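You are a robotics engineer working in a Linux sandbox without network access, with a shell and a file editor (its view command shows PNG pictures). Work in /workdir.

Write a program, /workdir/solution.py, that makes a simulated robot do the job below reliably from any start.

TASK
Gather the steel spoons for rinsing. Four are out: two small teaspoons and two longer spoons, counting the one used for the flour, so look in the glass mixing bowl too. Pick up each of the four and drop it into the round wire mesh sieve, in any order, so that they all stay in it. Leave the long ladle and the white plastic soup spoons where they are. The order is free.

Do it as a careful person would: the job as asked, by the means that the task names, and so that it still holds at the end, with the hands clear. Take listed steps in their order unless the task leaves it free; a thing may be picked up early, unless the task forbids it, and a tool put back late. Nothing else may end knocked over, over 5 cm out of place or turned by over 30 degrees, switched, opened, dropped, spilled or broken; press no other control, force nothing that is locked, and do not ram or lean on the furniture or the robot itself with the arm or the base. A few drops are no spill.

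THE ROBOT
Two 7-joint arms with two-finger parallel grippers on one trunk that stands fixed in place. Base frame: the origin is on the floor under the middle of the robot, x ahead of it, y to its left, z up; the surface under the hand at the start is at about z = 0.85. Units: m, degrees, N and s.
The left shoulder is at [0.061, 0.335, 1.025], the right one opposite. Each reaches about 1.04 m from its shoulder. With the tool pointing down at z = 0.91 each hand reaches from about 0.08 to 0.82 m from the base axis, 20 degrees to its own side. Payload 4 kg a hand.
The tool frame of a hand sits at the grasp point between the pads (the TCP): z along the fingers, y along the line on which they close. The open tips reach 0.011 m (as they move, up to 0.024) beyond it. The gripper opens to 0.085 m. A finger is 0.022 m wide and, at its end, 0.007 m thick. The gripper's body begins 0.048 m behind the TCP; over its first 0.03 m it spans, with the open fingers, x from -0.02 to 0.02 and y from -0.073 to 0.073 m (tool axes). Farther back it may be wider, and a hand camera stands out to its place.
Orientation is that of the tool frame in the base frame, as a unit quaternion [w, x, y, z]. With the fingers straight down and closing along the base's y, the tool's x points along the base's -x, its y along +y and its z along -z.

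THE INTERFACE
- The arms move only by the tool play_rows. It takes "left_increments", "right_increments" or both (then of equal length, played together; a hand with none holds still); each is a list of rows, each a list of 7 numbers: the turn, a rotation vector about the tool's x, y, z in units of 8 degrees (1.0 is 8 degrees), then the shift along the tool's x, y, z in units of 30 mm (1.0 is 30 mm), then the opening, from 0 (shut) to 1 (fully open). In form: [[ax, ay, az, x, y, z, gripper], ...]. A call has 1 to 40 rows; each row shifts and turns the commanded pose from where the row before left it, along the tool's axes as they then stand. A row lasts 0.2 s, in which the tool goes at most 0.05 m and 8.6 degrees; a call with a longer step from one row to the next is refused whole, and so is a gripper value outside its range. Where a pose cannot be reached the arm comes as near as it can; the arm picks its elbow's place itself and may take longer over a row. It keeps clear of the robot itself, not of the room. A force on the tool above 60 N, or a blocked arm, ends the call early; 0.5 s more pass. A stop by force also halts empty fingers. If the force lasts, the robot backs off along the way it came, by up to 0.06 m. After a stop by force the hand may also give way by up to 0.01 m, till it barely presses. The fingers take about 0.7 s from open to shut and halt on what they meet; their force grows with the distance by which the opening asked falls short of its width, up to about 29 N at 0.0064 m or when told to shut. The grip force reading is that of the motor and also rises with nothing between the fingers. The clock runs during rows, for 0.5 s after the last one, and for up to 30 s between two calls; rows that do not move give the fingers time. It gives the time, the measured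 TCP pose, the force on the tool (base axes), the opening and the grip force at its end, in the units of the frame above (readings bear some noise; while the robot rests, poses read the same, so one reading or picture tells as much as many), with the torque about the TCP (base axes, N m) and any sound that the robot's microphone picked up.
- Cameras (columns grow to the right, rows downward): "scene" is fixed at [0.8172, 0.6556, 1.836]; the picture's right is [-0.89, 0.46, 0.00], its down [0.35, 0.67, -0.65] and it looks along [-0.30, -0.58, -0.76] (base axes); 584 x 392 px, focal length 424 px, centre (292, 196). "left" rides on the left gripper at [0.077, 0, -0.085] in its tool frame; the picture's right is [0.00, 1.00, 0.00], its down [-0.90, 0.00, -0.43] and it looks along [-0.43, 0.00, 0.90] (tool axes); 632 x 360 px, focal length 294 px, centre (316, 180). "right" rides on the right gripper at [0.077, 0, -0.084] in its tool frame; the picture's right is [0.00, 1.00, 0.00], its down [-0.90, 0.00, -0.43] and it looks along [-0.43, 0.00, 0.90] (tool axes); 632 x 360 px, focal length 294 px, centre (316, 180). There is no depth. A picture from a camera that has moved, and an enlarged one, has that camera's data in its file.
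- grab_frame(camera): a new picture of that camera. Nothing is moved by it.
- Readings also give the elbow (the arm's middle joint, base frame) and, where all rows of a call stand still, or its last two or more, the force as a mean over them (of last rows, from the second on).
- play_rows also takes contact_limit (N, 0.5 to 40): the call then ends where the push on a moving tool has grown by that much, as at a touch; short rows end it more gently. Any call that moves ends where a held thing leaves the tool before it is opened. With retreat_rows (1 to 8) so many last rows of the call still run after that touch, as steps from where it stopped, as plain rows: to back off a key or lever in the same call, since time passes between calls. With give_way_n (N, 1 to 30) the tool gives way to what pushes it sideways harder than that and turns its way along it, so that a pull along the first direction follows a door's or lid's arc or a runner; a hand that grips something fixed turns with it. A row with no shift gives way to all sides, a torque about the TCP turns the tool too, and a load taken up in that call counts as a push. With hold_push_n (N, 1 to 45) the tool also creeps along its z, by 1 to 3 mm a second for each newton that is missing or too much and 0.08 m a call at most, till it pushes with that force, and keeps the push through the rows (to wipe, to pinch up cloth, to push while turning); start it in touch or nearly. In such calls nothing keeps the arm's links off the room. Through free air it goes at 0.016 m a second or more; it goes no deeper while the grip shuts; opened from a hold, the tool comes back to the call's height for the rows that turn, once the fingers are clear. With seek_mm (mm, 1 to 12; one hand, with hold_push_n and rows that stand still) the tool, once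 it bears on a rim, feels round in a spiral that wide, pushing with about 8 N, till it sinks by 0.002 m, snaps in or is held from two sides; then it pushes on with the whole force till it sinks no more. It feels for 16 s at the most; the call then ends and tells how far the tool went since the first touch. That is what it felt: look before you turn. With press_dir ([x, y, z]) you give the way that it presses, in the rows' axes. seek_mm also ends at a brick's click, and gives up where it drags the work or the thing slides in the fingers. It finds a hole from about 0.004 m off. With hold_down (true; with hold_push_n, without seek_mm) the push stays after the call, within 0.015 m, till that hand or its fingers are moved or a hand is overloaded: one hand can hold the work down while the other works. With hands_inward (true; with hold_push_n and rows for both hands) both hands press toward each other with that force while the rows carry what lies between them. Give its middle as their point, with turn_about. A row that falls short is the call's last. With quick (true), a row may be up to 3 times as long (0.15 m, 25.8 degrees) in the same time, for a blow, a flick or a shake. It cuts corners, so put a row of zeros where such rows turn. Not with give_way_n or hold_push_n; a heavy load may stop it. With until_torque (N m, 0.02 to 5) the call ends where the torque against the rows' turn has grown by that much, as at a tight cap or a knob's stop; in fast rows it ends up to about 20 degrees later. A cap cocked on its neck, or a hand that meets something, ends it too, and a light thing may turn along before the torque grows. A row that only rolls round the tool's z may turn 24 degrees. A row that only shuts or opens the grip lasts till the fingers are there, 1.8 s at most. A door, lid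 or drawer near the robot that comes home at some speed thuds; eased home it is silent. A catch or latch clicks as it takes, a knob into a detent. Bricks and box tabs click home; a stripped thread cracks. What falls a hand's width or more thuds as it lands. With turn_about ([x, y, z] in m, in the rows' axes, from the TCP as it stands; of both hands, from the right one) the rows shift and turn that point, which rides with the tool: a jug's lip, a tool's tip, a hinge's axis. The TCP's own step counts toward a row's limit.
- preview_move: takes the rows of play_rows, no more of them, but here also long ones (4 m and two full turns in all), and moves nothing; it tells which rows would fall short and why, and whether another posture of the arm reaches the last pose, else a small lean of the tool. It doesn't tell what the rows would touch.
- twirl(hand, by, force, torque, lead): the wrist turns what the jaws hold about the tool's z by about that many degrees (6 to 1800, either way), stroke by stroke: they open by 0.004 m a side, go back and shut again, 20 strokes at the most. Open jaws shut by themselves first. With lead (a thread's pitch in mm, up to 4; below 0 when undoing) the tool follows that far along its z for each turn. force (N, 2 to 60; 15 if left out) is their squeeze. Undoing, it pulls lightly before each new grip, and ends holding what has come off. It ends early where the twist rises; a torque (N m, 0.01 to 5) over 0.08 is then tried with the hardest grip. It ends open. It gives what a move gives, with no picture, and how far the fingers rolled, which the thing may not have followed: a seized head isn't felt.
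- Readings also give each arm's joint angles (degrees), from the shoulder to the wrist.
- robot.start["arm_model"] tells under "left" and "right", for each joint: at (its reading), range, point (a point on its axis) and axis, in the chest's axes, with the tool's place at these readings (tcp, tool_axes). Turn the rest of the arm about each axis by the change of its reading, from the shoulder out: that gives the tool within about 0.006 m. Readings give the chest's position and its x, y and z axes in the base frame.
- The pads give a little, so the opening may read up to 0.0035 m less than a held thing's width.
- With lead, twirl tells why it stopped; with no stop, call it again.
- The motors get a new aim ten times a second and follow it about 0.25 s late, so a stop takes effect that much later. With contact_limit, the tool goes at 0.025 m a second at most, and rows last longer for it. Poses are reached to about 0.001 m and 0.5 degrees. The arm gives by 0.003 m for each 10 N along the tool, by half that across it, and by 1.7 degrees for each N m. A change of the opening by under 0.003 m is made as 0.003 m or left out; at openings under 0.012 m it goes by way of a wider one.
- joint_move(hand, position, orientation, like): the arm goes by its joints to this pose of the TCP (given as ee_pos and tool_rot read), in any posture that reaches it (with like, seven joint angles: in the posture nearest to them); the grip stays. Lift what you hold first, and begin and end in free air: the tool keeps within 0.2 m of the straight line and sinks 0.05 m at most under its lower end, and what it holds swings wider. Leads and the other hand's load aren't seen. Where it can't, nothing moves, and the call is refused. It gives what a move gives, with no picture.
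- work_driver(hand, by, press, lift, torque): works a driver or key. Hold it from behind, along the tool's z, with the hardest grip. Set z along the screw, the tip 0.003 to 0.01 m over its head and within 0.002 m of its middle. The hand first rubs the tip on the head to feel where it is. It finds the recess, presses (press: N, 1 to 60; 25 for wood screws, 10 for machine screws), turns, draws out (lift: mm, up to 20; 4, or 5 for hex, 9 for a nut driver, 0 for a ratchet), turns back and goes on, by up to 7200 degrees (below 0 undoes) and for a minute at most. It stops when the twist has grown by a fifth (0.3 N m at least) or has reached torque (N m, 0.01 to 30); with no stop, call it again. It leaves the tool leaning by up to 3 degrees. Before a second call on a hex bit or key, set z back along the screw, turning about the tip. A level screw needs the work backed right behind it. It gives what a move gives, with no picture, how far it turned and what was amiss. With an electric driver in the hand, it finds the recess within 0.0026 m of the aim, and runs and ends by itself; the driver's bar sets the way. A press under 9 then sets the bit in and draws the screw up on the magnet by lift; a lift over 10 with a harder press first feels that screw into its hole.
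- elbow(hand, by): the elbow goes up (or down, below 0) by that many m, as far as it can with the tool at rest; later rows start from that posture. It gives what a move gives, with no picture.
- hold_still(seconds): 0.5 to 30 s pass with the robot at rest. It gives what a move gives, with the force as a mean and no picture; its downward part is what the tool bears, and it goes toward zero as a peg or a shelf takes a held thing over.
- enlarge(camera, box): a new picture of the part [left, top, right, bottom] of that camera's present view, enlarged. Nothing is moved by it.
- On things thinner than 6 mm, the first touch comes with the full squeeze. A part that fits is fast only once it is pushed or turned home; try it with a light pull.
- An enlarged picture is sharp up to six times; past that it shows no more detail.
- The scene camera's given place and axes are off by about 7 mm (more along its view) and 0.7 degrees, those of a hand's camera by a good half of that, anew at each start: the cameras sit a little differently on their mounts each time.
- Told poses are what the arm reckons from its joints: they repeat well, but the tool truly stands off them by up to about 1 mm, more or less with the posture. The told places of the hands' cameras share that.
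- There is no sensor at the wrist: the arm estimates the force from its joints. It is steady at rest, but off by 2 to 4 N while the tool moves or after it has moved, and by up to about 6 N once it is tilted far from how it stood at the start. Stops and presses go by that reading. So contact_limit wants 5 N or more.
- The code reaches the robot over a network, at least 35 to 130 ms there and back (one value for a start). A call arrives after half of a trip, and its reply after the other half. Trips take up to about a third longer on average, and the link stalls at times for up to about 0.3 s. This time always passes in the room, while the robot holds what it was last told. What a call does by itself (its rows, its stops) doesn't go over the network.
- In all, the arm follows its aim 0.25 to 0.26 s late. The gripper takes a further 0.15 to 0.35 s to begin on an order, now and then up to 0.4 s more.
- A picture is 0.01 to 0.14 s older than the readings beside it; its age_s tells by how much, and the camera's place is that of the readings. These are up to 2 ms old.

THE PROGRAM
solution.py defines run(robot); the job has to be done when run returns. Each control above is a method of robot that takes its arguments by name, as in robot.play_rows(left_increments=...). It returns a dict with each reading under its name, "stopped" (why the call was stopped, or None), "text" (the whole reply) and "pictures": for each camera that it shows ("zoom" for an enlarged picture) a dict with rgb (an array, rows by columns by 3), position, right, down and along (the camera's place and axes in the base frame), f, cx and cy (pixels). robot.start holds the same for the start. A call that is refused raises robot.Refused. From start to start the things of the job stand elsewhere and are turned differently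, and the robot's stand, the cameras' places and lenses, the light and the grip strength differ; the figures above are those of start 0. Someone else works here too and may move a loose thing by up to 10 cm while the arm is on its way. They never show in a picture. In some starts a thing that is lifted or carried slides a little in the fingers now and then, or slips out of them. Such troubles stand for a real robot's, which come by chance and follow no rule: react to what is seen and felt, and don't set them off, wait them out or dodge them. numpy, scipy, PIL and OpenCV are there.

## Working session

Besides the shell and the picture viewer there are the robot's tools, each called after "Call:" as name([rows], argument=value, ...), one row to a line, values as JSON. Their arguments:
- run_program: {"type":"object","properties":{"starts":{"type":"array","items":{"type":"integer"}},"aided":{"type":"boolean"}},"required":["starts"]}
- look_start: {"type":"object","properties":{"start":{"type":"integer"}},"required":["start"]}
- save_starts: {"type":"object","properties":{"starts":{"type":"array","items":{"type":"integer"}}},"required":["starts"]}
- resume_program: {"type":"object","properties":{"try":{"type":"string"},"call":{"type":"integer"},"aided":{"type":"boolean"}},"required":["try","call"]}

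Start 0 reads:
clock: 0.0
left_ee_pos: [0.4166, 0.1939, 1.1543]
left_tool_rot: [0.0, 0.0, 1.0, 0.0]
left_contact_force: [0.0, 0.0, 0.0]
left_moment: [0.0, 0.0, 0.0]
left_gripper_width: 0.0853
left_grasp_force: 0.1
left_joint angles: [7.7, 10.2, -16.4, 75.8, 2.9, 94.4, 156.3]
left_elbow: [0.133, 0.326, 1.439]
right_ee_pos: [0.4369, -0.1436, 1.1338]
right_tool_rot: [0.0, 0.0, 1.0, -0.001]
right_contact_force: [0.0, 0.0, 0.0]
right_moment: [0.0, 0.0, 0.0]
right_gripper_width: 0.0853
right_grasp_force: 0.1
right_joint angles: [6.9, 16.8, -27.9, 72.5, 7.9, 92.6, 146.5]
right_elbow: [0.179, -0.3221, 1.4281]
chest position: [-0.0001, 0.0001, 1.0249]
chest axes: [[1.0, 0.0, 0.0], [0.0, 1.0, 0.0], [0.0, 0.0, 1.0]]
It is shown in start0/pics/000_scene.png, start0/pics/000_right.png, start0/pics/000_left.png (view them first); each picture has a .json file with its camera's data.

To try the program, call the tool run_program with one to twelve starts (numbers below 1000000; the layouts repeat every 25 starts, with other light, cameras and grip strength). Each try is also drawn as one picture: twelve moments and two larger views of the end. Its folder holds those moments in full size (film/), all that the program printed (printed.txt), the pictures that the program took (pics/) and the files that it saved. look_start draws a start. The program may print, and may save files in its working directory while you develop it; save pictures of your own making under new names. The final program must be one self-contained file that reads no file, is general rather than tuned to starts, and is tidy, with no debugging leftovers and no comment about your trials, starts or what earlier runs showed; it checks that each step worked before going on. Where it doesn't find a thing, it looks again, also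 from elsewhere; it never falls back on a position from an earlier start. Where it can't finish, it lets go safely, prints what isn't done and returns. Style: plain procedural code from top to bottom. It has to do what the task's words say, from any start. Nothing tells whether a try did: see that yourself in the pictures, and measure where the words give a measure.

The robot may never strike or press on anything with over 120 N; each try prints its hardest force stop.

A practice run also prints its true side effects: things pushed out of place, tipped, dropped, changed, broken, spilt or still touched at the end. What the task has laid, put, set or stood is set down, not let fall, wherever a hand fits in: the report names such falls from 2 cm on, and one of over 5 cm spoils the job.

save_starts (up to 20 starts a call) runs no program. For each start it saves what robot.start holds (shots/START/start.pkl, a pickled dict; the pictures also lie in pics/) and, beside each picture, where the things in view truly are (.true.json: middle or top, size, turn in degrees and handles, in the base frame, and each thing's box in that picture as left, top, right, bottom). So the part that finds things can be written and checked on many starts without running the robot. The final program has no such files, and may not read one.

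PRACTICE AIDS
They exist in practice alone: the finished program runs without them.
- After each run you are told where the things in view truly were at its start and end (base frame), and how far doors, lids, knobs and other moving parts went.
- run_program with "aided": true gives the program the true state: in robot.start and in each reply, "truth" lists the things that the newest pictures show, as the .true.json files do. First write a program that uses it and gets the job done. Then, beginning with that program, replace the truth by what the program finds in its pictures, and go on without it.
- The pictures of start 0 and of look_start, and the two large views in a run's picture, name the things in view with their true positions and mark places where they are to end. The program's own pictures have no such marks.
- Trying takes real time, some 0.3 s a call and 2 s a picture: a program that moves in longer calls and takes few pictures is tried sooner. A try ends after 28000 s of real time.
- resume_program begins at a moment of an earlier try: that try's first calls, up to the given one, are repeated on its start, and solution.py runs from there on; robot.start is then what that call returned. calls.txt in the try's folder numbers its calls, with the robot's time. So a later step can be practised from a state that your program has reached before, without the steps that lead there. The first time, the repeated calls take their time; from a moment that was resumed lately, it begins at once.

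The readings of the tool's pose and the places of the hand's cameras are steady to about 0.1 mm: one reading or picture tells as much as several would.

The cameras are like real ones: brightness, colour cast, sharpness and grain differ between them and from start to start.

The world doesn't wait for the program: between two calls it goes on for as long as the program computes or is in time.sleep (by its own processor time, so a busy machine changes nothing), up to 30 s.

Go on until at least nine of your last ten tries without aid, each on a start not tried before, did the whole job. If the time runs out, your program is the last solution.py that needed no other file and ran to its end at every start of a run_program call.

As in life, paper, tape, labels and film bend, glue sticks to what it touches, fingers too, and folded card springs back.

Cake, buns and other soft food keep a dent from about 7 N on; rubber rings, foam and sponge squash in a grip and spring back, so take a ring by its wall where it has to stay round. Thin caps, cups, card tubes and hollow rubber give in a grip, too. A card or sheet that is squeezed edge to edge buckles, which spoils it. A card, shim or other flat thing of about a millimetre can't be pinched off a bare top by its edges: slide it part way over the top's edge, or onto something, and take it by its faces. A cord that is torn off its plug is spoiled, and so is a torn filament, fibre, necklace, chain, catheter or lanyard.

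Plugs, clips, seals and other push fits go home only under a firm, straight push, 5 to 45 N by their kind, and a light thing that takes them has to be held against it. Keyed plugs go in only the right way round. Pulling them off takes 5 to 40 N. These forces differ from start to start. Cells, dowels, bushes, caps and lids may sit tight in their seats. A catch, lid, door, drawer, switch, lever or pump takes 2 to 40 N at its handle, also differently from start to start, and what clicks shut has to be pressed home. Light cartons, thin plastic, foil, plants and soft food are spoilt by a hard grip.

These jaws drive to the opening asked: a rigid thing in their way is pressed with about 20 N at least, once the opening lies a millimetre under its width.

```bash
cd /workdir; ls -laR . | head -50; cat start0/pics/*.json; nproc; free -g; python3 -c "import numpy, scipy, cv2, PIL, sys; print(sys.version, numpy.__version__, scipy.__version__, cv2.__version__, PIL.__version__)"; pip list 2>/dev/null
```

```text
.:
total 16
drwxr-xr-x  4 agent agent 4096 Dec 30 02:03 .
drwxr-xr-x 22 root  root  4096 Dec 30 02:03 ..
drwxr-xr-x  2 agent agent 4096 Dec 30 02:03 pics
drwxr-xr-x  3 agent agent 4096 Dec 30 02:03 start0

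./pics:
total 8
drwxr-xr-x 2 agent agent 4096 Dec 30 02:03 .
drwxr-xr-x 4 agent agent 4096 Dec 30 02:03 ..

./start0:
total 12
drwxr-xr-x 3 agent agent 4096 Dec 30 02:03 .
drwxr-xr-x 4 agent agent 4096 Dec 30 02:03 ..
drwxr-xr-x 2 agent agent 4096 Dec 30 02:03 pics

./start0/pics:
total 1080
drwxr-xr-x 2 agent agent   4096 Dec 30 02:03 .
drwxr-xr-x 3 agent agent   4096 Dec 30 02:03 ..
-rw-r--r-- 1 agent agent    193 Jan  1  1970 000_left.json
-rw-r--r-- 1 agent agent 347829 Jan  1  1970 000_left.png
-rw-r--r-- 1 agent agent    197 Jan  1  1970 000_right.json
-rw-r--r-- 1 agent agent 352812 Jan  1  1970 000_right.png
-rw-r--r-- 1 agent agent    195 Jan  1  1970 000_scene.json
-rw-r--r-- 1 agent agent 379810 Jan  1  1970 000_scene.png
{"position": [0.3404, 0.1956, 1.2387], "right": [-0.0012, 1.0, 0.0011], "down": [0.9024, 0.0005, 0.431], "along": [0.431, 0.0015, -0.9024], "f": 293.8, "cx": 316.0, "cy": 180.0, "age_s": 0.024}{"position": [0.3604, -0.144, 1.2181], "right": [-0.0003, 1.0, -0.0009], "down": [0.9021, 0.0007, 0.4314], "along": [0.4314, -0.0007, -0.9021], "f": 293.8, "cx": 316.0, "cy": 180.0, "age_s": 0.026}{"position": [0.8172, 0.6556, 1.836], "right": [-0.8858, 0.4641, 0.0], "down": [0.3508, 0.6695, -0.6547], "along": [-0.3038, -0.58, -0.7559], "f": 423.5, "cx": 292.0, "cy": 196.0, "age_s": 0.018}2
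               total        used        free      shared  buff/cache   available
Mem:               3           0           3           0           0           3
Swap:              0           0           0
3.13.15 (main, Aug  5 2026, 12:25:43) [GCC 15.3.0] 2.3.5 1.16.1 4.12.0 12.3.0
```

View /workdir/start0/pics/000_scene.png

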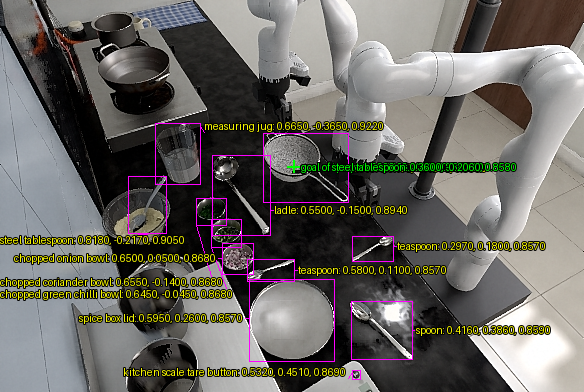

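View /workdir/start0/pics/000_right.png

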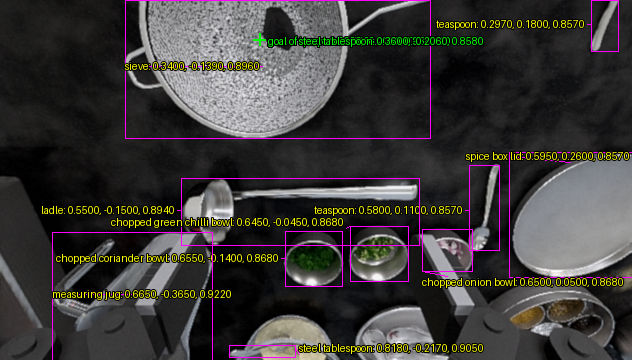

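View /workdir/start0/pics/000_left.png

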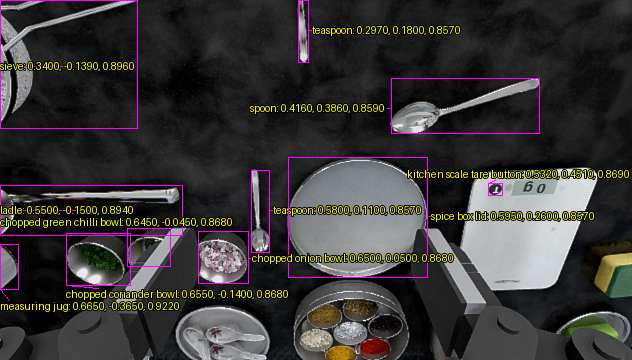

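Call:
save_starts(starts=[0,1,2,3,4,5,6,7,8,9,10,11,12,13,14,15,16,17,18,19])

```text
shots/0: start.pkl, pics/000_scene.true.json, pics/000_right.true.json, pics/000_left.true.json
shots/1: start.pkl, pics/000_scene.true.json, pics/000_right.true.json, pics/000_left.true.json
shots/2: start.pkl, pics/000_scene.true.json, pics/000_right.true.json, pics/000_left.true.json
shots/3: start.pkl, pics/000_scene.true.json, pics/000_right.true.json, pics/000_left.true.json
shots/4: start.pkl, pics/000_scene.true.json, pics/000_right.true.json, pics/000_left.true.json
shots/5: start.pkl, pics/000_scene.true.json, pics/000_right.true.json, pics/000_left.true.json
shots/6: start.pkl, pics/000_scene.true.json, pics/000_right.true.json, pics/000_left.true.json
shots/7: start.pkl, pics/000_scene.true.json, pics/000_right.true.json, pics/000_left.true.json
shots/8: start.pkl, pics/000_scene.true.json, pics/000_right.true.json, pics/000_left.true.json
shots/9: start.pkl, pics/000_scene.true.json, pics/000_right.true.json, pics/000_left.true.json
shots/10: start.pkl, pics/000_scene.true.json, pics/000_right.true.json, pics/000_left.true.json
shots/11: start.pkl, pics/000_scene.true.json, pics/000_right.true.json, pics/000_left.true.json
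shots/12: start.pkl, pics/000_scene.true.json, pics/000_right.true.json, pics/000_left.true.json
shots/13: start.pkl, pics/000_scene.true.json, pics/000_right.true.json, pics/000_left.true.json
shots/14: start.pkl, pics/000_scene.true.json, pics/000_right.true.json, pics/000_left.true.json
shots/15: start.pkl, pics/000_scene.true.json, pics/000_right.true.json, pics/000_left.true.json
shots/16: start.pkl, pics/000_scene.true.json, pics/000_right.true.json, pics/000_left.true.json
shots/17: start.pkl, pics/000_scene.true.json, pics/000_right.true.json, pics/000_left.true.json
shots/18: start.pkl, pics/000_scene.true.json, pics/000_right.true.json, pics/000_left.true.json
shots/19: start.pkl, pics/000_scene.true.json, pics/000_right.true.json, pics/000_left.true.json
```

Call:
save_starts(starts=[20,21,22,23,24,25,26,27,28,29,30,31,32,33,34,35,36,37,38,39])

```text
shots/20: start.pkl, pics/000_scene.true.json, pics/000_right.true.json, pics/000_left.true.json
shots/21: start.pkl, pics/000_scene.true.json, pics/000_right.true.json, pics/000_left.true.json
shots/22: start.pkl, pics/000_scene.true.json, pics/000_right.true.json, pics/000_left.true.json
shots/23: start.pkl, pics/000_scene.true.json, pics/000_right.true.json, pics/000_left.true.json
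shots/24: start.pkl, pics/000_scene.true.json, pics/000_right.true.json, pics/000_left.true.json
shots/25: start.pkl, pics/000_scene.true.json, pics/000_right.true.json, pics/000_left.true.json
shots/26: start.pkl, pics/000_scene.true.json, pics/000_right.true.json, pics/000_left.true.json
shots/27: start.pkl, pics/000_scene.true.json, pics/000_right.true.json, pics/000_left.true.json
shots/28: start.pkl, pics/000_scene.true.json, pics/000_right.true.json, pics/000_left.true.json
shots/29: start.pkl, pics/000_scene.true.json, pics/000_right.true.json, pics/000_left.true.json
shots/30: start.pkl, pics/000_scene.true.json, pics/000_right.true.json, pics/000_left.true.json
shots/31: start.pkl, pics/000_scene.true.json, pics/000_right.true.json, pics/000_left.true.json
shots/32: start.pkl, pics/000_scene.true.json, pics/000_right.true.json, pics/000_left.true.json
shots/33: start.pkl, pics/000_scene.true.json, pics/000_right.true.json, pics/000_left.true.json
shots/34: start.pkl, pics/000_scene.true.json, pics/000_right.true.json, pics/000_left.true.json
shots/35: start.pkl, pics/000_scene.true.json, pics/000_right.true.json, pics/000_left.true.json
shots/36: start.pkl, pics/000_scene.true.json, pics/000_right.true.json, pics/000_left.true.json
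shots/37: start.pkl, pics/000_scene.true.json, pics/000_right.true.json, pics/000_left.true.json
shots/38: start.pkl, pics/000_scene.true.json, pics/000_right.true.json, pics/000_left.true.json
shots/39: start.pkl, pics/000_scene.true.json, pics/000_right.true.json, pics/000_left.true.json
```

```bash
cd /workdir; ls -R shots/0; cat shots/0/pics/000_scene.true.json; echo; python3 -c "
import pickle
d=pickle.load(open('shots/0/start.pkl','rb'))
for k,v in d.items():
    if k=='pictures':
        for c,p in v.items(): print(c,{a:(b.shape if a=='rgb' else b) for a,b in p.items()})
    else: print(k,repr(v))
"
```

```text
shots/0:
pics
start.pkl

shots/0/pics:
000_left.json
000_left.png
000_left.true.json
000_right.json
000_right.png
000_right.true.json
000_scene.json
000_scene.png
000_scene.true.json
{"time_s": 0.0, "things": [{"name": "teaspoon", "centre": [0.297, 0.18, 0.857], "size": [0.14, 0.029, 0.014], "yaw": -177.0, "tilt": 0, "foot_top_z": [0.85, 0.864], "handles": [[0.316, 0.181, 0.857]], "box": [352, 236, 393, 261]}, {"name": "sieve", "centre": [0.34, -0.139, 0.896], "size": [0.347, 0.17, 0.093], "yaw": 106.0, "tilt": 0, "foot_top_z": [0.85, 0.943], "handles": [[0.311, -0.035, 0.911]], "box": [263, 133, 348, 202]}, {"name": "teaspoon", "centre": [0.58, 0.11, 0.857], "size": [0.14, 0.029, 0.014], "yaw": 0.0, "tilt": 0, "foot_top_z": [0.85, 0.864], "handles": [[0.561, 0.11, 0.857]], "box": [247, 259, 294, 281]}, {"name": "spoon", "centre": [0.416, 0.386, 0.859], "size": [0.189, 0.039, 0.018], "yaw": -74.0, "tilt": 0, "foot_top_z": [0.85, 0.868], "handles": [[0.409, 0.411, 0.858]], "box": [351, 301, 412, 359]}, {"name": "steel tablespoon", "centre": [0.818, -0.217, 0.905], "size": [0.19, 0.046, 0.057], "yaw": -152.0, "tilt": 20, "foot_top_z": [0.845, 0.965], "box":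 [128, 176, 166, 233]}, {"name": "ladle", "centre": [0.55, -0.15, 0.894], "size": [0.309, 0.082, 0.087], "yaw": -86.0, "tilt": 0, "foot_top_z": [0.85, 0.937], "handles": [[0.547, -0.094, 0.867]], "box": [212, 155, 270, 235]}, {"name": "chopped coriander bowl", "centre": [0.655, -0.14, 0.868], "size": [0.084, 0.084, 0.037], "yaw": -90.0, "tilt": 0, "foot_top_z": [0.85, 0.887], "box": [196, 198, 226, 225]}, {"name": "chopped green chilli bowl", "centre": [0.645, -0.045, 0.868], "size": [0.084, 0.084, 0.037], "yaw": -90.0, "tilt": 0, "foot_top_z": [0.85, 0.887], "box": [211, 219, 241, 247]}, {"name": "spice box lid", "centre": [0.595, 0.26, 0.857], "size": [0.21, 0.21, 0.014], "yaw": -90.0, "tilt": 0, "foot_top_z": [0.85, 0.864], "box": [249, 279, 334, 361]}, {"name": "measuring jug", "centre": [0.665, -0.365, 0.922], "size": [0.173, 0.12, 0.145], "yaw": -125.0, "tilt": 0, "foot_top_z": [0.85, 0.995], "handles": [[0.619, -0.431, 0.93]], "box": [155, 123, 200, 184]}, {"name": "chopped onion bowl", "centre": [0.65, 0.05, 0.868], "size": [0.084, 0.084, 0.037], "yaw": -90.0, "tilt": 0, "foot_top_z": [0.85, 0.887], "box": [222, 243, 253, 274]}, {"name": "kitchen scale tare button", "centre": [0.532, 0.451, 0.869], "handles": [[0.532, 0.451, 0.871]], "moves": "slides", "axis": [0.0, 0.0, -1.0], "now": -0.0, "shut_open": [0.0, 0.002], "box": [352, 370, 360, 379]}]}
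stopped None
text 'clock: 0.0\nleft_ee_pos: [0.4166, 0.1939, 1.1543]\nleft_tool_rot: [0.0, 0.0, 1.0, 0.0]\nleft_contact_force: [0.0, 0.0, 0.0]\nleft_moment: [0.0, 0.0, 0.0]\nleft_gripper_width: 0.0853\nleft_grasp_force: 0.1\nleft_joint angles: [7.7, 10.2, -16.4, 75.8, 2.9, 94.4, 156.3]\nleft_elbow: [0.133, 0.326, 1.439]\nright_ee_pos: [0.4369, -0.1436, 1.1338]\nright_tool_rot: [0.0, 0.0, 1.0, -0.001]\nright_contact_force: [0.0, 0.0, 0.0]\nright_moment: [0.0, 0.0, 0.0]\nright_gripper_width: 0.0853\nright_grasp_force: 0.1\nright_joint angles: [6.9, 16.8, -27.9, 72.5, 7.9, 92.6, 146.5]\nright_elbow: [0.179, -0.3221, 1.4281]\nchest position: [-0.0001, 0.0001, 1.0249]\nchest axes: [[1.0, 0.0, 0.0], [0.0, 1.0, 0.0], [0.0, 0.0, 1.0]]'
clock 0.0
left_ee_pos [0.4166, 0.1939, 1.1543]
left_tool_rot [0.0, 0.0, 1.0, 0.0]
left_contact_force [0.0, 0.0, 0.0]
left_moment [0.0, 0.0, 0.0]
left_gripper_width 0.0853
left_grasp_force 0.1
left_joint angles [7.7, 10.2, -16.4, 75.8, 2.9, 94.4, 156.3]
left_elbow [0.133, 0.326, 1.439]
right_ee_pos [0.4369, -0.1436, 1.1338]
right_tool_rot [0.0, 0.0, 1.0, -0.001]
right_contact_force [0.0, 0.0, 0.0]
right_moment [0.0, 0.0, 0.0]
right_gripper_width 0.0853
right_grasp_force 0.1
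right_joint angles [6.9, 16.8, -27.9, 72.5, 7.9, 92.6, 146.5]
right_elbow [0.179, -0.3221, 1.4281]
chest position [-0.0001, 0.0001, 1.0249]
chest axes [[1.0, 0.0, 0.0], [0.0, 1.0, 0.0], [0.0, 0.0, 1.0]]
scene {'position': array([0.8172, 0.6556, 1.836 ]), 'right': array([-0.8858,  0.4641,  0.    ]), 'down': array([ 0.3508,  0.6695, -0.6547]), 'along': array([-0.3038, -0.58  , -0.7559]), 'f': 423.5, 'cx': 292.0, 'cy': 196.0, 'age_s': 0.018, 'rgb': (392, 584, 3)}
right {'position': array([ 0.3604, -0.144 ,  1.2181]), 'right': array([-3.e-04,  1.e+00, -9.e-04]), 'down': array([9.021e-01, 7.000e-04, 4.314e-01]), 'along': array([ 4.314e-01, -7.000e-04, -9.021e-01]), 'f': 293.8, 'cx': 316.0, 'cy': 180.0, 'age_s': 0.026, 'rgb': (360, 632, 3)}
left {'position': array([0.3404, 0.1956, 1.2387]), 'right': array([-0.0012,  1.    ,  0.0011]), 'down': array([9.024e-01, 5.000e-04, 4.310e-01]), 'along': array([ 0.431 ,  0.0015, -0.9024]), 'f': 293.8, 'cx': 316.0, 'cy': 180.0, 'age_s': 0.024, 'rgb': (360, 632, 3)}
arm_model {'left': {'at': [7.71, 10.16, -16.42, 75.82, 2.89, 94.43, 156.33], 'range': [[-175.0, 175.0], [-126.0, 126.0], [-175.0, 175.0], [2.0, 145.0], [-175.0, 175.0], [-117.0, 117.0], [-175.0, 175.0]], 'point': [[0.06, 0.33, -0.1284], [0.0607, 0.3353, 0.0], [0.0984, 0.3367, 0.2071], [0.1326, 0.3259, 0.4145], [0.3203, 0.2366, 0.4309], [0.417, 0.194, 0.439], [0.4169, 0.194, 0.2716]], 'axis': [[0.0, 0.0, -1.0], [0.1342, 0.991, 0.0], [0.1748, -0.0237, 0.9843], [0.4045, 0.9132, -0.0499], [0.9132, -0.4003, 0.077], [0.4014, 0.9159, 0.0004], [0.0, 0.0004, -1.0]], 'slides': [False, False, False, False, False, False, False], 'tcp': [0.4169, 0.194, 0.1295], 'tool_axes': [[-1.0, -0.0001, 0.0], [-0.0001, 1.0, 0.0004], [0.0, 0.0004, -1.0]]}, 'right': {'at': [6.91, 16.79, -27.93, 72.53, 7.87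, 92.56, 146.48], 'range': [[-175.0, 175.0], [-126.0, 126.0], [-175.0, 175.0], [2.0, 145.0], [-175.0, 175.0], [-117.0, 117.0], [-175.0, 175.0]], 'point': [[0.06, -0.33, -0.1284], [0.0606, -0.3353, 0.0], [0.1217, -0.3344, 0.2014], [0.1786, -0.3218, 0.4037], [0.3487, -0.2017, 0.4137], [0.4369, -0.1432, 0.4184], [0.4369, -0.1433, 0.2509]], 'axis': [[0.0, 0.0, 1.0], [-0.1204, 0.9927, 0.0], [-0.2868, -0.0348, -0.9574], [-0.5515, 0.8231, 0.1353], [-0.8333, -0.5511, -0.044], [-0.5516, 0.8341, -0.0015], [-0.0003, 0.0016, 1.0]], 'slides': [False, False, False, False, False, False, False], 'tcp': [0.4369, -0.1435, 0.1089], 'tool_axes': [[-1.0, 0.0007, -0.0003], [0.0007, 1.0, -0.0016], [0.0003, -0.0016, -1.0]]}}
```

```bash
cd /workdir; mkdir -p dev out; cat > dev/common.py <<'E'
import pickle, json, numpy as np, cv2
def load(s): return pickle.load(open(f'/workdir/shots/{s}/start.pkl','rb'))
def truth(s):
    out={}
    for c in ('scene','left','right'):
        for t in json.load(open(f'/workdir/shots/{s}/pics/000_{c}.true.json'))['things']:
            out[(t['name'],tuple(t['centre']))]=t
    return list(out.values())
def save(n,rgb): cv2.imwrite(f'/workdir/out/{n}.png',np.ascontiguousarray(rgb[...,::-1]) if rgb.ndim==3 else rgb)
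E
python3 -c "
import sys; sys.path.insert(0,'dev')
from common import *
for s in range(27):
    d=load(s)
    print('---',s,d['left_ee_pos'],d['right_ee_pos'],d['chest position'],d['pictures']['scene']['position'],d['pictures']['scene']['f'],d['pictures']['left']['f'])
    for t in sorted(truth(s),key=lambda t:t['name']):
        if 'spoon' in t['name'] or t['name'] in('sieve','ladle'): print('   ',t['name'],t['centre'],t['size'],t['yaw'],t['tilt'],t['foot_top_z'])
print(set(t['name'] for s in range(40) for t in truth(s)))
for k in range(0,24,6):
    ims=[load(s)['pictures']['scene']['rgb'] for s in range(k,k+6)]
    save(f'sc{k}',np.vstack([np.hstack(ims[:3]),np.hstack(ims[3:])]))
"
```

```text
--- 0 [0.4166, 0.1939, 1.1543] [0.4369, -0.1436, 1.1338] [-0.0001, 0.0001, 1.0249] [0.8172 0.6556 1.836 ] 423.5 293.8
    ladle [0.55, -0.15, 0.894] [0.309, 0.082, 0.087] -86.0 0 [0.85, 0.937]
    sieve [0.34, -0.139, 0.896] [0.347, 0.17, 0.093] 106.0 0 [0.85, 0.943]
    spoon [0.416, 0.386, 0.859] [0.189, 0.039, 0.018] -74.0 0 [0.85, 0.868]
    steel tablespoon [0.818, -0.217, 0.905] [0.19, 0.046, 0.057] -152.0 20 [0.845, 0.965]
    teaspoon [0.297, 0.18, 0.857] [0.14, 0.029, 0.014] -177.0 0 [0.85, 0.864]
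    teaspoon [0.58, 0.11, 0.857] [0.14, 0.029, 0.014] 0.0 0 [0.85, 0.864]
--- 1 [0.4122, 0.2035, 1.1337] [0.438, -0.1388, 1.1336] [-0.0002, -0.0, 1.0247] [ 0.7182 -0.6816  1.7218] 464.4 293.8
    ladle [0.6, -0.15, 0.894] [0.309, 0.082, 0.087] -86.0 0 [0.85, 0.937]
    sieve [0.368, -0.089, 0.896] [0.347, 0.17, 0.093] 95.0 0 [0.85, 0.943]
    spoon [0.363, 0.383, 0.859] [0.189, 0.039, 0.018] -158.0 0 [0.85, 0.868]
    steel tablespoon [0.868, -0.217, 0.905] [0.19, 0.046, 0.057] -152.0 20 [0.845, 0.965]
    teaspoon [0.393, 0.181, 0.857] [0.14, 0.029, 0.014] 53.0 0 [0.85, 0.864]
    teaspoon [0.63, 0.11, 0.857] [0.14, 0.029, 0.014] 0.0 0 [0.85, 0.864]
--- 2 [0.3816, 0.2555, 1.1826] [0.4425, -0.1249, 1.1343] [-0.0, 0.0, 1.0247] [0.7044 0.9057 1.5849] 513.2 293.8
    ladle [0.6, -0.15, 0.894] [0.309, 0.082, 0.087] -86.0 0 [0.85, 0.937]
    sieve [0.43, -0.05, 0.896] [0.347, 0.17, 0.093] -90.0 0 [0.85, 0.943]
    spoon [0.433, 0.358, 0.859] [0.189, 0.039, 0.018] -140.0 0 [0.85, 0.868]
    steel tablespoon [0.868, -0.217, 0.905] [0.19, 0.046, 0.057] -152.0 20 [0.845, 0.965]
    teaspoon [0.44, 0.17, 0.857] [0.14, 0.029, 0.014] 0.0 0 [0.85, 0.864]
    teaspoon [0.63, 0.11, 0.857] [0.14, 0.029, 0.014] 0.0 0 [0.85, 0.864]
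--- 3 [0.3525, 0.2955, 1.1915] [0.4417, -0.1281, 1.1343] [0.0, 0.0001, 1.0248] [0.4151 1.0288 1.5627] 428.2 293.8
    ladle [0.55, -0.15, 0.894] [0.309, 0.082, 0.087] -86.0 0 [0.85, 0.937]
    sieve [0.37, -0.082, 0.896] [0.347, 0.17, 0.093] 89.0 0 [0.85, 0.943]
    spoon [0.343, 0.498, 0.859] [0.189, 0.039, 0.018] 25.0 0 [0.85, 0.868]
    steel tablespoon [0.818, -0.217, 0.905] [0.19, 0.046, 0.057] -152.0 20 [0.845, 0.965]
    teaspoon [0.351, 0.301, 0.857] [0.14, 0.029, 0.014] -44.0 0 [0.85, 0.864]
    teaspoon [0.58, 0.11, 0.857] [0.14, 0.029, 0.014] 0.0 0 [0.85, 0.864]
--- 4 [0.3654, 0.2786, 1.2114] [0.3724, -0.054, 1.217] [0.0002, 0.0001, 1.0249] [0.645  0.5918 1.8785] 536.8 293.8
    ladle [0.5, -0.15, 0.894] [0.309, 0.082, 0.087] -86.0 0 [0.85, 0.937]
    sieve [0.33, -0.05, 0.896] [0.347, 0.17, 0.093] -90.0 0 [0.85, 0.943]
    spoon [0.309, 0.23, 0.859] [0.189, 0.039, 0.018] -178.0 0 [0.85, 0.868]
    steel tablespoon [0.768, -0.217, 0.905] [0.19, 0.046, 0.057] -152.0 20 [0.845, 0.965]
    teaspoon [0.242, 0.375, 0.857] [0.14, 0.029, 0.014] -7.0 0 [0.85, 0.864]
    teaspoon [0.53, 0.11, 0.857] [0.14, 0.029, 0.014] 0.0 0 [0.85, 0.864]
--- 5 [0.382, 0.2561, 1.1344] [0.3626, -0.1001, 1.1755] [0.0002, 0.0, 1.025] [0.4102 0.669  1.8664] 358.1 293.8
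    ladle [0.5, -0.15, 0.894] [0.309, 0.082, 0.087] -86.0 0 [0.85, 0.937]
    sieve [0.267, -0.21, 0.896] [0.347, 0.17, 0.093] 98.0 0 [0.85, 0.943]
    spoon [0.243, 0.405, 0.859] [0.189, 0.039, 0.018] -42.0 0 [0.85, 0.868]
    steel tablespoon [0.768, -0.217, 0.905] [0.19, 0.046, 0.057] -152.0 20 [0.845, 0.965]
    teaspoon [0.306, 0.204, 0.857] [0.14, 0.029, 0.014] 84.0 0 [0.85, 0.864]
    teaspoon [0.358, 0.201, 0.857] [0.14, 0.029, 0.014] 91.0 0 [0.85, 0.864]
--- 6 [0.3525, 0.2961, 1.1609] [0.5394, -0.0628, 1.1334] [0.0, 0.0, 1.0249] [0.6699 0.9971 1.5773] 485.4 293.8
    ladle [0.6, -0.15, 0.894] [0.309, 0.082, 0.087] -86.0 0 [0.85, 0.937]
    sieve [0.361, -0.093, 0.896] [0.347, 0.17, 0.093] -81.0 0 [0.85, 0.943]
    spoon [0.417, 0.468, 0.859] [0.189, 0.039, 0.018] 10.0 0 [0.85, 0.868]
    steel tablespoon [0.868, -0.217, 0.905] [0.19, 0.046, 0.057] -152.0 20 [0.845, 0.965]
    teaspoon [0.342, 0.317, 0.857] [0.14, 0.029, 0.014] -67.0 0 [0.85, 0.864]
    teaspoon [0.63, 0.11, 0.857] [0.14, 0.029, 0.014] 0.0 0 [0.85, 0.864]
--- 7 [0.3851, 0.2511, 1.1337] [0.435, -0.1478, 1.1338] [-0.0001, 0.0001, 1.0248] [0.3286 1.0065 1.576 ] 423.4 293.8
    ladle [0.5, -0.15, 0.894] [0.309, 0.082, 0.087] -86.0 0 [0.85, 0.937]
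    sieve [0.284, -0.071, 0.896] [0.347, 0.17, 0.093] 113.0 0 [0.85, 0.943]
    spoon [0.276, 0.423, 0.859] [0.189, 0.039, 0.018] -89.0 0 [0.85, 0.868]
    steel tablespoon [0.768, -0.217, 0.905] [0.19, 0.046, 0.057] -152.0 20 [0.845, 0.965]
    teaspoon [0.291, 0.16, 0.857] [0.14, 0.029, 0.014] -179.0 0 [0.85, 0.864]
    teaspoon [0.53, 0.11, 0.857] [0.14, 0.029, 0.014] 0.0 0 [0.85, 0.864]
--- 8 [0.3078, 0.2171, 1.2149] [0.3631, -0.0976, 1.1672] [-0.0001, -0.0001, 1.0249] [0.5411 0.9022 1.7069] 506.8 293.8
    ladle [0.5, -0.15, 0.894] [0.309, 0.082, 0.087] -86.0 0 [0.85, 0.937]
    sieve [0.33, -0.05, 0.896] [0.347, 0.17, 0.093] -90.0 0 [0.85, 0.943]
    spoon [0.224, 0.394, 0.859] [0.189, 0.039, 0.018] 62.0 0 [0.85, 0.868]
    steel tablespoon [0.768, -0.217, 0.905] [0.19, 0.046, 0.057] -152.0 20 [0.845, 0.965]
    teaspoon [0.34, 0.17, 0.857] [0.14, 0.029, 0.014] 0.0 0 [0.85, 0.864]
    teaspoon [0.53, 0.11, 0.857] [0.14, 0.029, 0.014] 0.0 0 [0.85, 0.864]
--- 9 [0.34, 0.1611, 1.1969] [0.3528, -0.1296, 1.2013] [-0.0, 0.0, 1.0247] [ 0.7293 -0.7792  2.1107] 501.4 293.8
    ladle [0.5, -0.2, 0.894] [0.309, 0.082, 0.087] -86.0 0 [0.85, 0.937]
    sieve [0.33, -0.1, 0.896] [0.347, 0.17, 0.093] -90.0 0 [0.85, 0.943]
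    spoon [0.293, 0.338, 0.859] [0.189, 0.039, 0.018] 71.0 0 [0.85, 0.868]
    steel tablespoon [0.768, -0.267, 0.905] [0.19, 0.046, 0.057] -152.0 20 [0.845, 0.965]
    teaspoon [0.34, 0.12, 0.857] [0.14, 0.029, 0.014] 0.0 0 [0.85, 0.864]
    teaspoon [0.53, 0.06, 0.857] [0.14, 0.029, 0.014] 0.0 0 [0.85, 0.864]
--- 10 [0.3944, 0.236, 1.1707] [0.4449, -0.1175, 1.1335] [0.0, -0.0001, 1.0249] [0.2756 1.1137 2.0095] 477.3 293.8
    ladle [0.55, -0.15, 0.894] [0.309, 0.082, 0.087] -86.0 0 [0.85, 0.937]
    sieve [0.353, -0.176, 0.896] [0.347, 0.17, 0.093] 96.0 0 [0.85, 0.943]
    spoon [0.27, 0.476, 0.859] [0.189, 0.039, 0.018] 77.0 0 [0.85, 0.868]
    steel tablespoon [0.818, -0.217, 0.905] [0.19, 0.046, 0.057] -152.0 20 [0.845, 0.965]
    teaspoon [0.297, 0.158, 0.857] [0.14, 0.029, 0.014] -6.0 0 [0.85, 0.864]
    teaspoon [0.58, 0.11, 0.857] [0.14, 0.029, 0.014] 0.0 0 [0.85, 0.864]
--- 11 [0.3422, 0.1559, 1.1763] [0.3618, -0.1037, 1.1798] [-0.0, -0.0, 1.0248] [0.8262 0.924  2.0784] 534.4 293.8
    ladle [0.55, -0.2, 0.894] [0.309, 0.082, 0.087] -86.0 0 [0.85, 0.937]
    sieve [0.344, -0.265, 0.896] [0.347, 0.17, 0.093] 95.0 0 [0.85, 0.943]
    spoon [0.366, 0.455, 0.859] [0.189, 0.039, 0.018] 147.0 0 [0.85, 0.868]
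    steel tablespoon [0.818, -0.267, 0.905] [0.19, 0.046, 0.057] -152.0 20 [0.845, 0.965]
    teaspoon [0.366, 0.193, 0.857] [0.14, 0.029, 0.014] 107.0 0 [0.85, 0.864]
    teaspoon [0.45, 0.007, 0.857] [0.14, 0.029, 0.014] -8.0 0 [0.85, 0.864]
--- 12 [0.243, 0.6183, 1.1721] [0.3716, -0.0556, 1.1336] [0.0, 0.0, 1.0248] [ 0.7396 -0.6782  1.6336] 365.0 293.8
    ladle [0.5, -0.15, 0.894] [0.309, 0.082, 0.087] -86.0 0 [0.85, 0.937]
    sieve [0.303, -0.04, 0.896] [0.347, 0.17, 0.093] -98.0 0 [0.85, 0.943]
    spoon [0.332, 0.287, 0.859] [0.189, 0.039, 0.018] -4.0 0 [0.85, 0.868]
    steel tablespoon [0.768, -0.217, 0.905] [0.19, 0.046, 0.057] -152.0 20 [0.845, 0.965]
    teaspoon [0.306, 0.372, 0.857] [0.14, 0.029, 0.014] -8.0 0 [0.85, 0.864]
    teaspoon [0.53, 0.11, 0.857] [0.14, 0.029, 0.014] 0.0 0 [0.85, 0.864]
--- 13 [0.4066, 0.2162, 1.1636] [0.3613, -0.105, 1.1915] [0.0001, -0.0002, 1.0248] [ 0.7235 -0.5171  1.8511] 357.2 293.8
    ladle [0.55, -0.15, 0.894] [0.309, 0.082, 0.087] -86.0 0 [0.85, 0.937]
    sieve [0.317, -0.091, 0.896] [0.347, 0.17, 0.093] -81.0 0 [0.85, 0.943]
    spoon [0.389, 0.358, 0.859] [0.189, 0.039, 0.018] 35.0 0 [0.85, 0.868]
    steel tablespoon [0.818, -0.217, 0.905] [0.19, 0.046, 0.057] -152.0 20 [0.845, 0.965]
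    teaspoon [0.312, 0.165, 0.857] [0.14, 0.029, 0.014] 30.0 0 [0.85, 0.864]
    teaspoon [0.58, 0.11, 0.857] [0.14, 0.029, 0.014] 0.0 0 [0.85, 0.864]
--- 14 [0.423, 0.1799, 1.134] [0.3608, -0.1058, 1.1909] [0.0, -0.0001, 1.0249] [0.1403 0.9244 2.0339] 538.5 293.8
    ladle [0.55, -0.2, 0.894] [0.309, 0.082, 0.087] -86.0 0 [0.85, 0.937]
    sieve [0.316, -0.107, 0.896] [0.347, 0.17, 0.093] -84.0 0 [0.85, 0.943]
    spoon [0.372, 0.319, 0.859] [0.189, 0.039, 0.018] 154.0 0 [0.85, 0.868]
    steel tablespoon [0.818, -0.267, 0.905] [0.19, 0.046, 0.057] -152.0 20 [0.845, 0.965]
    teaspoon [0.283, 0.159, 0.857] [0.14, 0.029, 0.014] -77.0 0 [0.85, 0.864]
    teaspoon [0.58, 0.06, 0.857] [0.14, 0.029, 0.014] 0.0 0 [0.85, 0.864]
--- 15 [0.3204, 0.1965, 1.2] [0.4457, -0.1132, 1.1341] [-0.0002, 0.0002, 1.0249] [ 0.8212 -0.4633  1.8448] 327.4 293.8
    ladle [0.55, -0.1, 0.894] [0.309, 0.082, 0.087] -86.0 0 [0.85, 0.937]
    sieve [0.34, -0.174, 0.896] [0.347, 0.17, 0.093] 73.0 0 [0.85, 0.943]
    spoon [0.344, 0.556, 0.859] [0.189, 0.039, 0.018] 124.0 0 [0.85, 0.868]
    steel tablespoon [0.818, -0.167, 0.905] [0.19, 0.046, 0.057] -152.0 20 [0.845, 0.965]
    teaspoon [0.258, 0.222, 0.857] [0.14, 0.029, 0.014] 110.0 0 [0.85, 0.864]
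    teaspoon [0.451, 0.116, 0.857] [0.14, 0.029, 0.014] 75.0 0 [0.85, 0.864]
--- 16 [0.392, 0.2406, 1.1338] [0.3636, -0.0975, 1.161] [0.0001, 0.0, 1.0248] [0.3344 0.9821 1.5782] 469.5 293.8
    ladle [0.55, -0.2, 0.894] [0.309, 0.082, 0.087] -86.0 0 [0.85, 0.937]
    sieve [0.335, -0.01, 0.896] [0.347, 0.17, 0.093] 84.0 0 [0.85, 0.943]
    spoon [0.314, 0.412, 0.859] [0.189, 0.039, 0.018] -150.0 0 [0.85, 0.868]
    steel tablespoon [0.818, -0.267, 0.905] [0.19, 0.046, 0.057] -152.0 20 [0.845, 0.965]
    teaspoon [0.284, 0.268, 0.857] [0.14, 0.029, 0.014] -145.0 0 [0.85, 0.864]
    teaspoon [0.58, 0.06, 0.857] [0.14, 0.029, 0.014] 0.0 0 [0.85, 0.864]
--- 17 [0.315, 0.2055, 1.2235] [0.44, -0.1337, 1.1337] [0.0001, 0.0, 1.0248] [0.5982 0.6999 1.7958] 513.5 293.8
    ladle [0.5, -0.15, 0.894] [0.309, 0.082, 0.087] -86.0 0 [0.85, 0.937]
    sieve [0.33, -0.05, 0.896] [0.347, 0.17, 0.093] -90.0 0 [0.85, 0.943]
    spoon [0.318, 0.333, 0.859] [0.189, 0.039, 0.018] 45.0 0 [0.85, 0.868]
    steel tablespoon [0.768, -0.217, 0.905] [0.19, 0.046, 0.057] -152.0 20 [0.845, 0.965]
    teaspoon [0.34, 0.17, 0.857] [0.14, 0.029, 0.014] 0.0 0 [0.85, 0.864]
    teaspoon [0.53, 0.11, 0.857] [0.14, 0.029, 0.014] 0.0 0 [0.85, 0.864]
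--- 18 [0.3884, 0.2462, 1.1848] [0.3691, -0.0708, 1.1333] [0.0002, 0.0, 1.0246] [ 0.7567 -0.626   1.7142] 358.6 293.8
    ladle [0.55, -0.15, 0.894] [0.309, 0.082, 0.087] -86.0 0 [0.85, 0.937]
    sieve [0.353, -0.106, 0.896] [0.347, 0.17, 0.093] 106.0 0 [0.85, 0.943]
    spoon [0.438, 0.5, 0.859] [0.189, 0.039, 0.018] -109.0 0 [0.85, 0.868]
    steel tablespoon [0.818, -0.217, 0.905] [0.19, 0.046, 0.057] -152.0 20 [0.845, 0.965]
    teaspoon [0.402, 0.266, 0.857] [0.14, 0.029, 0.014] 21.0 0 [0.85, 0.864]
    teaspoon [0.58, 0.11, 0.857] [0.14, 0.029, 0.014] 0.0 0 [0.85, 0.864]
--- 19 [0.3419, 0.3069, 1.2064] [0.3751, -0.027, 1.134] [0.0, 0.0001, 1.0248] [ 0.7864 -0.5648  1.7533] 355.1 293.8
    ladle [0.6, -0.1, 0.894] [0.309, 0.082, 0.087] -86.0 0 [0.85, 0.937]
    sieve [0.415, -0.072, 0.896] [0.347, 0.17, 0.093] 80.0 0 [0.85, 0.943]
    spoon [0.486, 0.495, 0.859] [0.189, 0.039, 0.018] 80.0 0 [0.85, 0.868]
    steel tablespoon [0.868, -0.167, 0.905] [0.19, 0.046, 0.057] -152.0 20 [0.845, 0.965]
    teaspoon [0.349, 0.402, 0.857] [0.14, 0.029, 0.014] -33.0 0 [0.85, 0.864]
    teaspoon [0.63, 0.16, 0.857] [0.14, 0.029, 0.014] 0.0 0 [0.85, 0.864]
--- 20 [0.3974, 0.2315, 1.1339] [0.4344, -0.1502, 1.1337] [0.0, 0.0001, 1.0248] [0.7071 0.842  1.6915] 442.6 293.8
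    ladle [0.55, -0.15, 0.894] [0.309, 0.082, 0.087] -86.0 0 [0.85, 0.937]
    sieve [0.379, -0.167, 0.896] [0.347, 0.17, 0.093] -90.0 0 [0.85, 0.943]
    spoon [0.356, 0.427, 0.859] [0.189, 0.039, 0.018] -61.0 0 [0.85, 0.868]
    steel tablespoon [0.818, -0.217, 0.905] [0.19, 0.046, 0.057] -152.0 20 [0.845, 0.965]
    teaspoon [0.373, 0.178, 0.857] [0.14, 0.029, 0.014] 8.0 0 [0.85, 0.864]
    teaspoon [0.58, 0.11, 0.857] [0.14, 0.029, 0.014] 0.0 0 [0.85, 0.864]
--- 21 [0.3455, 0.3035, 1.2038] [0.3758, -0.0115, 1.1338] [0.0, 0.0, 1.0247] [0.6626 0.875  1.7881] 465.5 293.8
    ladle [0.55, -0.1, 0.894] [0.309, 0.082, 0.087] -86.0 0 [0.85, 0.937]
    sieve [0.312, -0.031, 0.896] [0.347, 0.17, 0.093] -96.0 0 [0.85, 0.943]
    spoon [0.411, 0.461, 0.859] [0.189, 0.039, 0.018] -67.0 0 [0.85, 0.868]
    steel tablespoon [0.818, -0.167, 0.905] [0.19, 0.046, 0.057] -152.0 20 [0.845, 0.965]
    teaspoon [0.329, 0.241, 0.857] [0.14, 0.029, 0.014] 179.0 0 [0.85, 0.864]
    teaspoon [0.58, 0.16, 0.857] [0.14, 0.029, 0.014] 0.0 0 [0.85, 0.864]
--- 22 [0.4046, 0.219, 1.1339] [0.341, -0.1582, 1.186] [0.0, -0.0001, 1.0248] [ 0.1084 -0.6867  1.5934] 518.1 293.8
    ladle [0.6, -0.15, 0.894] [0.309, 0.082, 0.087] -86.0 0 [0.85, 0.937]
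    sieve [0.429, -0.22, 0.896] [0.347, 0.17, 0.093] 97.0 0 [0.85, 0.943]
    spoon [0.372, 0.301, 0.859] [0.189, 0.039, 0.018] 68.0 0 [0.85, 0.868]
    steel tablespoon [0.868, -0.217, 0.905] [0.19, 0.046, 0.057] -152.0 20 [0.845, 0.965]
    teaspoon [0.44, 0.17, 0.857] [0.14, 0.029, 0.014] 0.0 0 [0.85, 0.864]
    teaspoon [0.63, 0.11, 0.857] [0.14, 0.029, 0.014] 0.0 0 [0.85, 0.864]
--- 23 [0.3967, 0.3724, 1.1699] [0.374, -0.0403, 1.1629] [0.0, -0.0001, 1.0249] [ 0.7253 -0.7086  1.5692] 473.8 293.8
    ladle [0.6, -0.1, 0.894] [0.309, 0.082, 0.087] -86.0 0 [0.85, 0.937]
    sieve [0.43, 0.0, 0.896] [0.347, 0.17, 0.093] -90.0 0 [0.85, 0.943]
    spoon [0.39, 0.483, 0.859] [0.189, 0.039, 0.018] -44.0 0 [0.85, 0.868]
    steel tablespoon [0.868, -0.167, 0.905] [0.19, 0.046, 0.057] -152.0 20 [0.845, 0.965]
    teaspoon [0.371, 0.231, 0.857] [0.14, 0.029, 0.014] -9.0 0 [0.85, 0.864]
    teaspoon [0.659, 0.177, 0.857] [0.14, 0.029, 0.014] -180.0 0 [0.85, 0.864]
--- 24 [0.3297, 0.1804, 1.2213] [0.3482, -0.1431, 1.2022] [-0.0, -0.0001, 1.0249] [0.6611 0.8598 1.763 ] 447.6 293.8
    ladle [0.6, -0.2, 0.894] [0.309, 0.082, 0.087] -86.0 0 [0.85, 0.937]
    sieve [0.373, -0.085, 0.896] [0.347, 0.17, 0.093] 106.0 0 [0.85, 0.943]
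    spoon [0.35, 0.443, 0.859] [0.189, 0.039, 0.018] 34.0 0 [0.85, 0.868]
    steel tablespoon [0.868, -0.267, 0.905] [0.19, 0.046, 0.057] -152.0 20 [0.845, 0.965]
    teaspoon [0.411, 0.192, 0.857] [0.14, 0.029, 0.014] -75.0 0 [0.85, 0.864]
    teaspoon [0.63, 0.06, 0.857] [0.14, 0.029, 0.014] 0.0 0 [0.85, 0.864]
--- 25 [0.3998, 0.2281, 1.1338] [0.4235, -0.1806, 1.1335] [-0.0001, 0.0001, 1.0248] [ 0.8166 -0.694   1.6459] 402.1 293.8
    ladle [0.55, -0.15, 0.894] [0.309, 0.082, 0.087] -86.0 0 [0.85, 0.937]
    sieve [0.34, -0.139, 0.896] [0.347, 0.17, 0.093] 105.0 0 [0.85, 0.943]
    spoon [0.416, 0.386, 0.859] [0.189, 0.039, 0.018] -74.0 0 [0.85, 0.868]
    steel tablespoon [0.818, -0.217, 0.905] [0.19, 0.046, 0.057] -152.0 20 [0.845, 0.965]
    teaspoon [0.297, 0.18, 0.857] [0.14, 0.029, 0.014] -178.0 0 [0.85, 0.864]
    teaspoon [0.58, 0.11, 0.857] [0.14, 0.029, 0.014] 0.0 0 [0.85, 0.864]
--- 26 [0.3158, 0.2044, 1.2082] [0.3688, -0.0779, 1.1337] [0.0, 0.0001, 1.0249] [0.8028 0.7349 1.7927] 483.2 293.8
    ladle [0.6, -0.15, 0.894] [0.309, 0.082, 0.087] -86.0 0 [0.85, 0.937]
    sieve [0.368, -0.089, 0.896] [0.347, 0.17, 0.093] 95.0 0 [0.85, 0.943]
    spoon [0.363, 0.383, 0.859] [0.189, 0.039, 0.018] -158.0 0 [0.85, 0.868]
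    steel tablespoon [0.868, -0.217, 0.905] [0.19, 0.046, 0.057] -152.0 20 [0.845, 0.965]
    teaspoon [0.393, 0.181, 0.857] [0.14, 0.029, 0.014] 53.0 0 [0.85, 0.864]
    teaspoon [0.63, 0.11, 0.857] [0.14, 0.029, 0.014] 0.0 0 [0.85, 0.864]
{'sieve', 'spoon', 'steel tablespoon', 'teaspoon', 'spice box lid', 'kitchen scale', 'chopped coriander bowl', 'measuring jug', 'cumin seed cup', 'chopped green chilli bowl', 'kitchen scale tare button', 'glass mixing bowl', 'coriander powder cup', 'ladle', 'chopped onion bowl', 'top brown cabinet drawer'}
```

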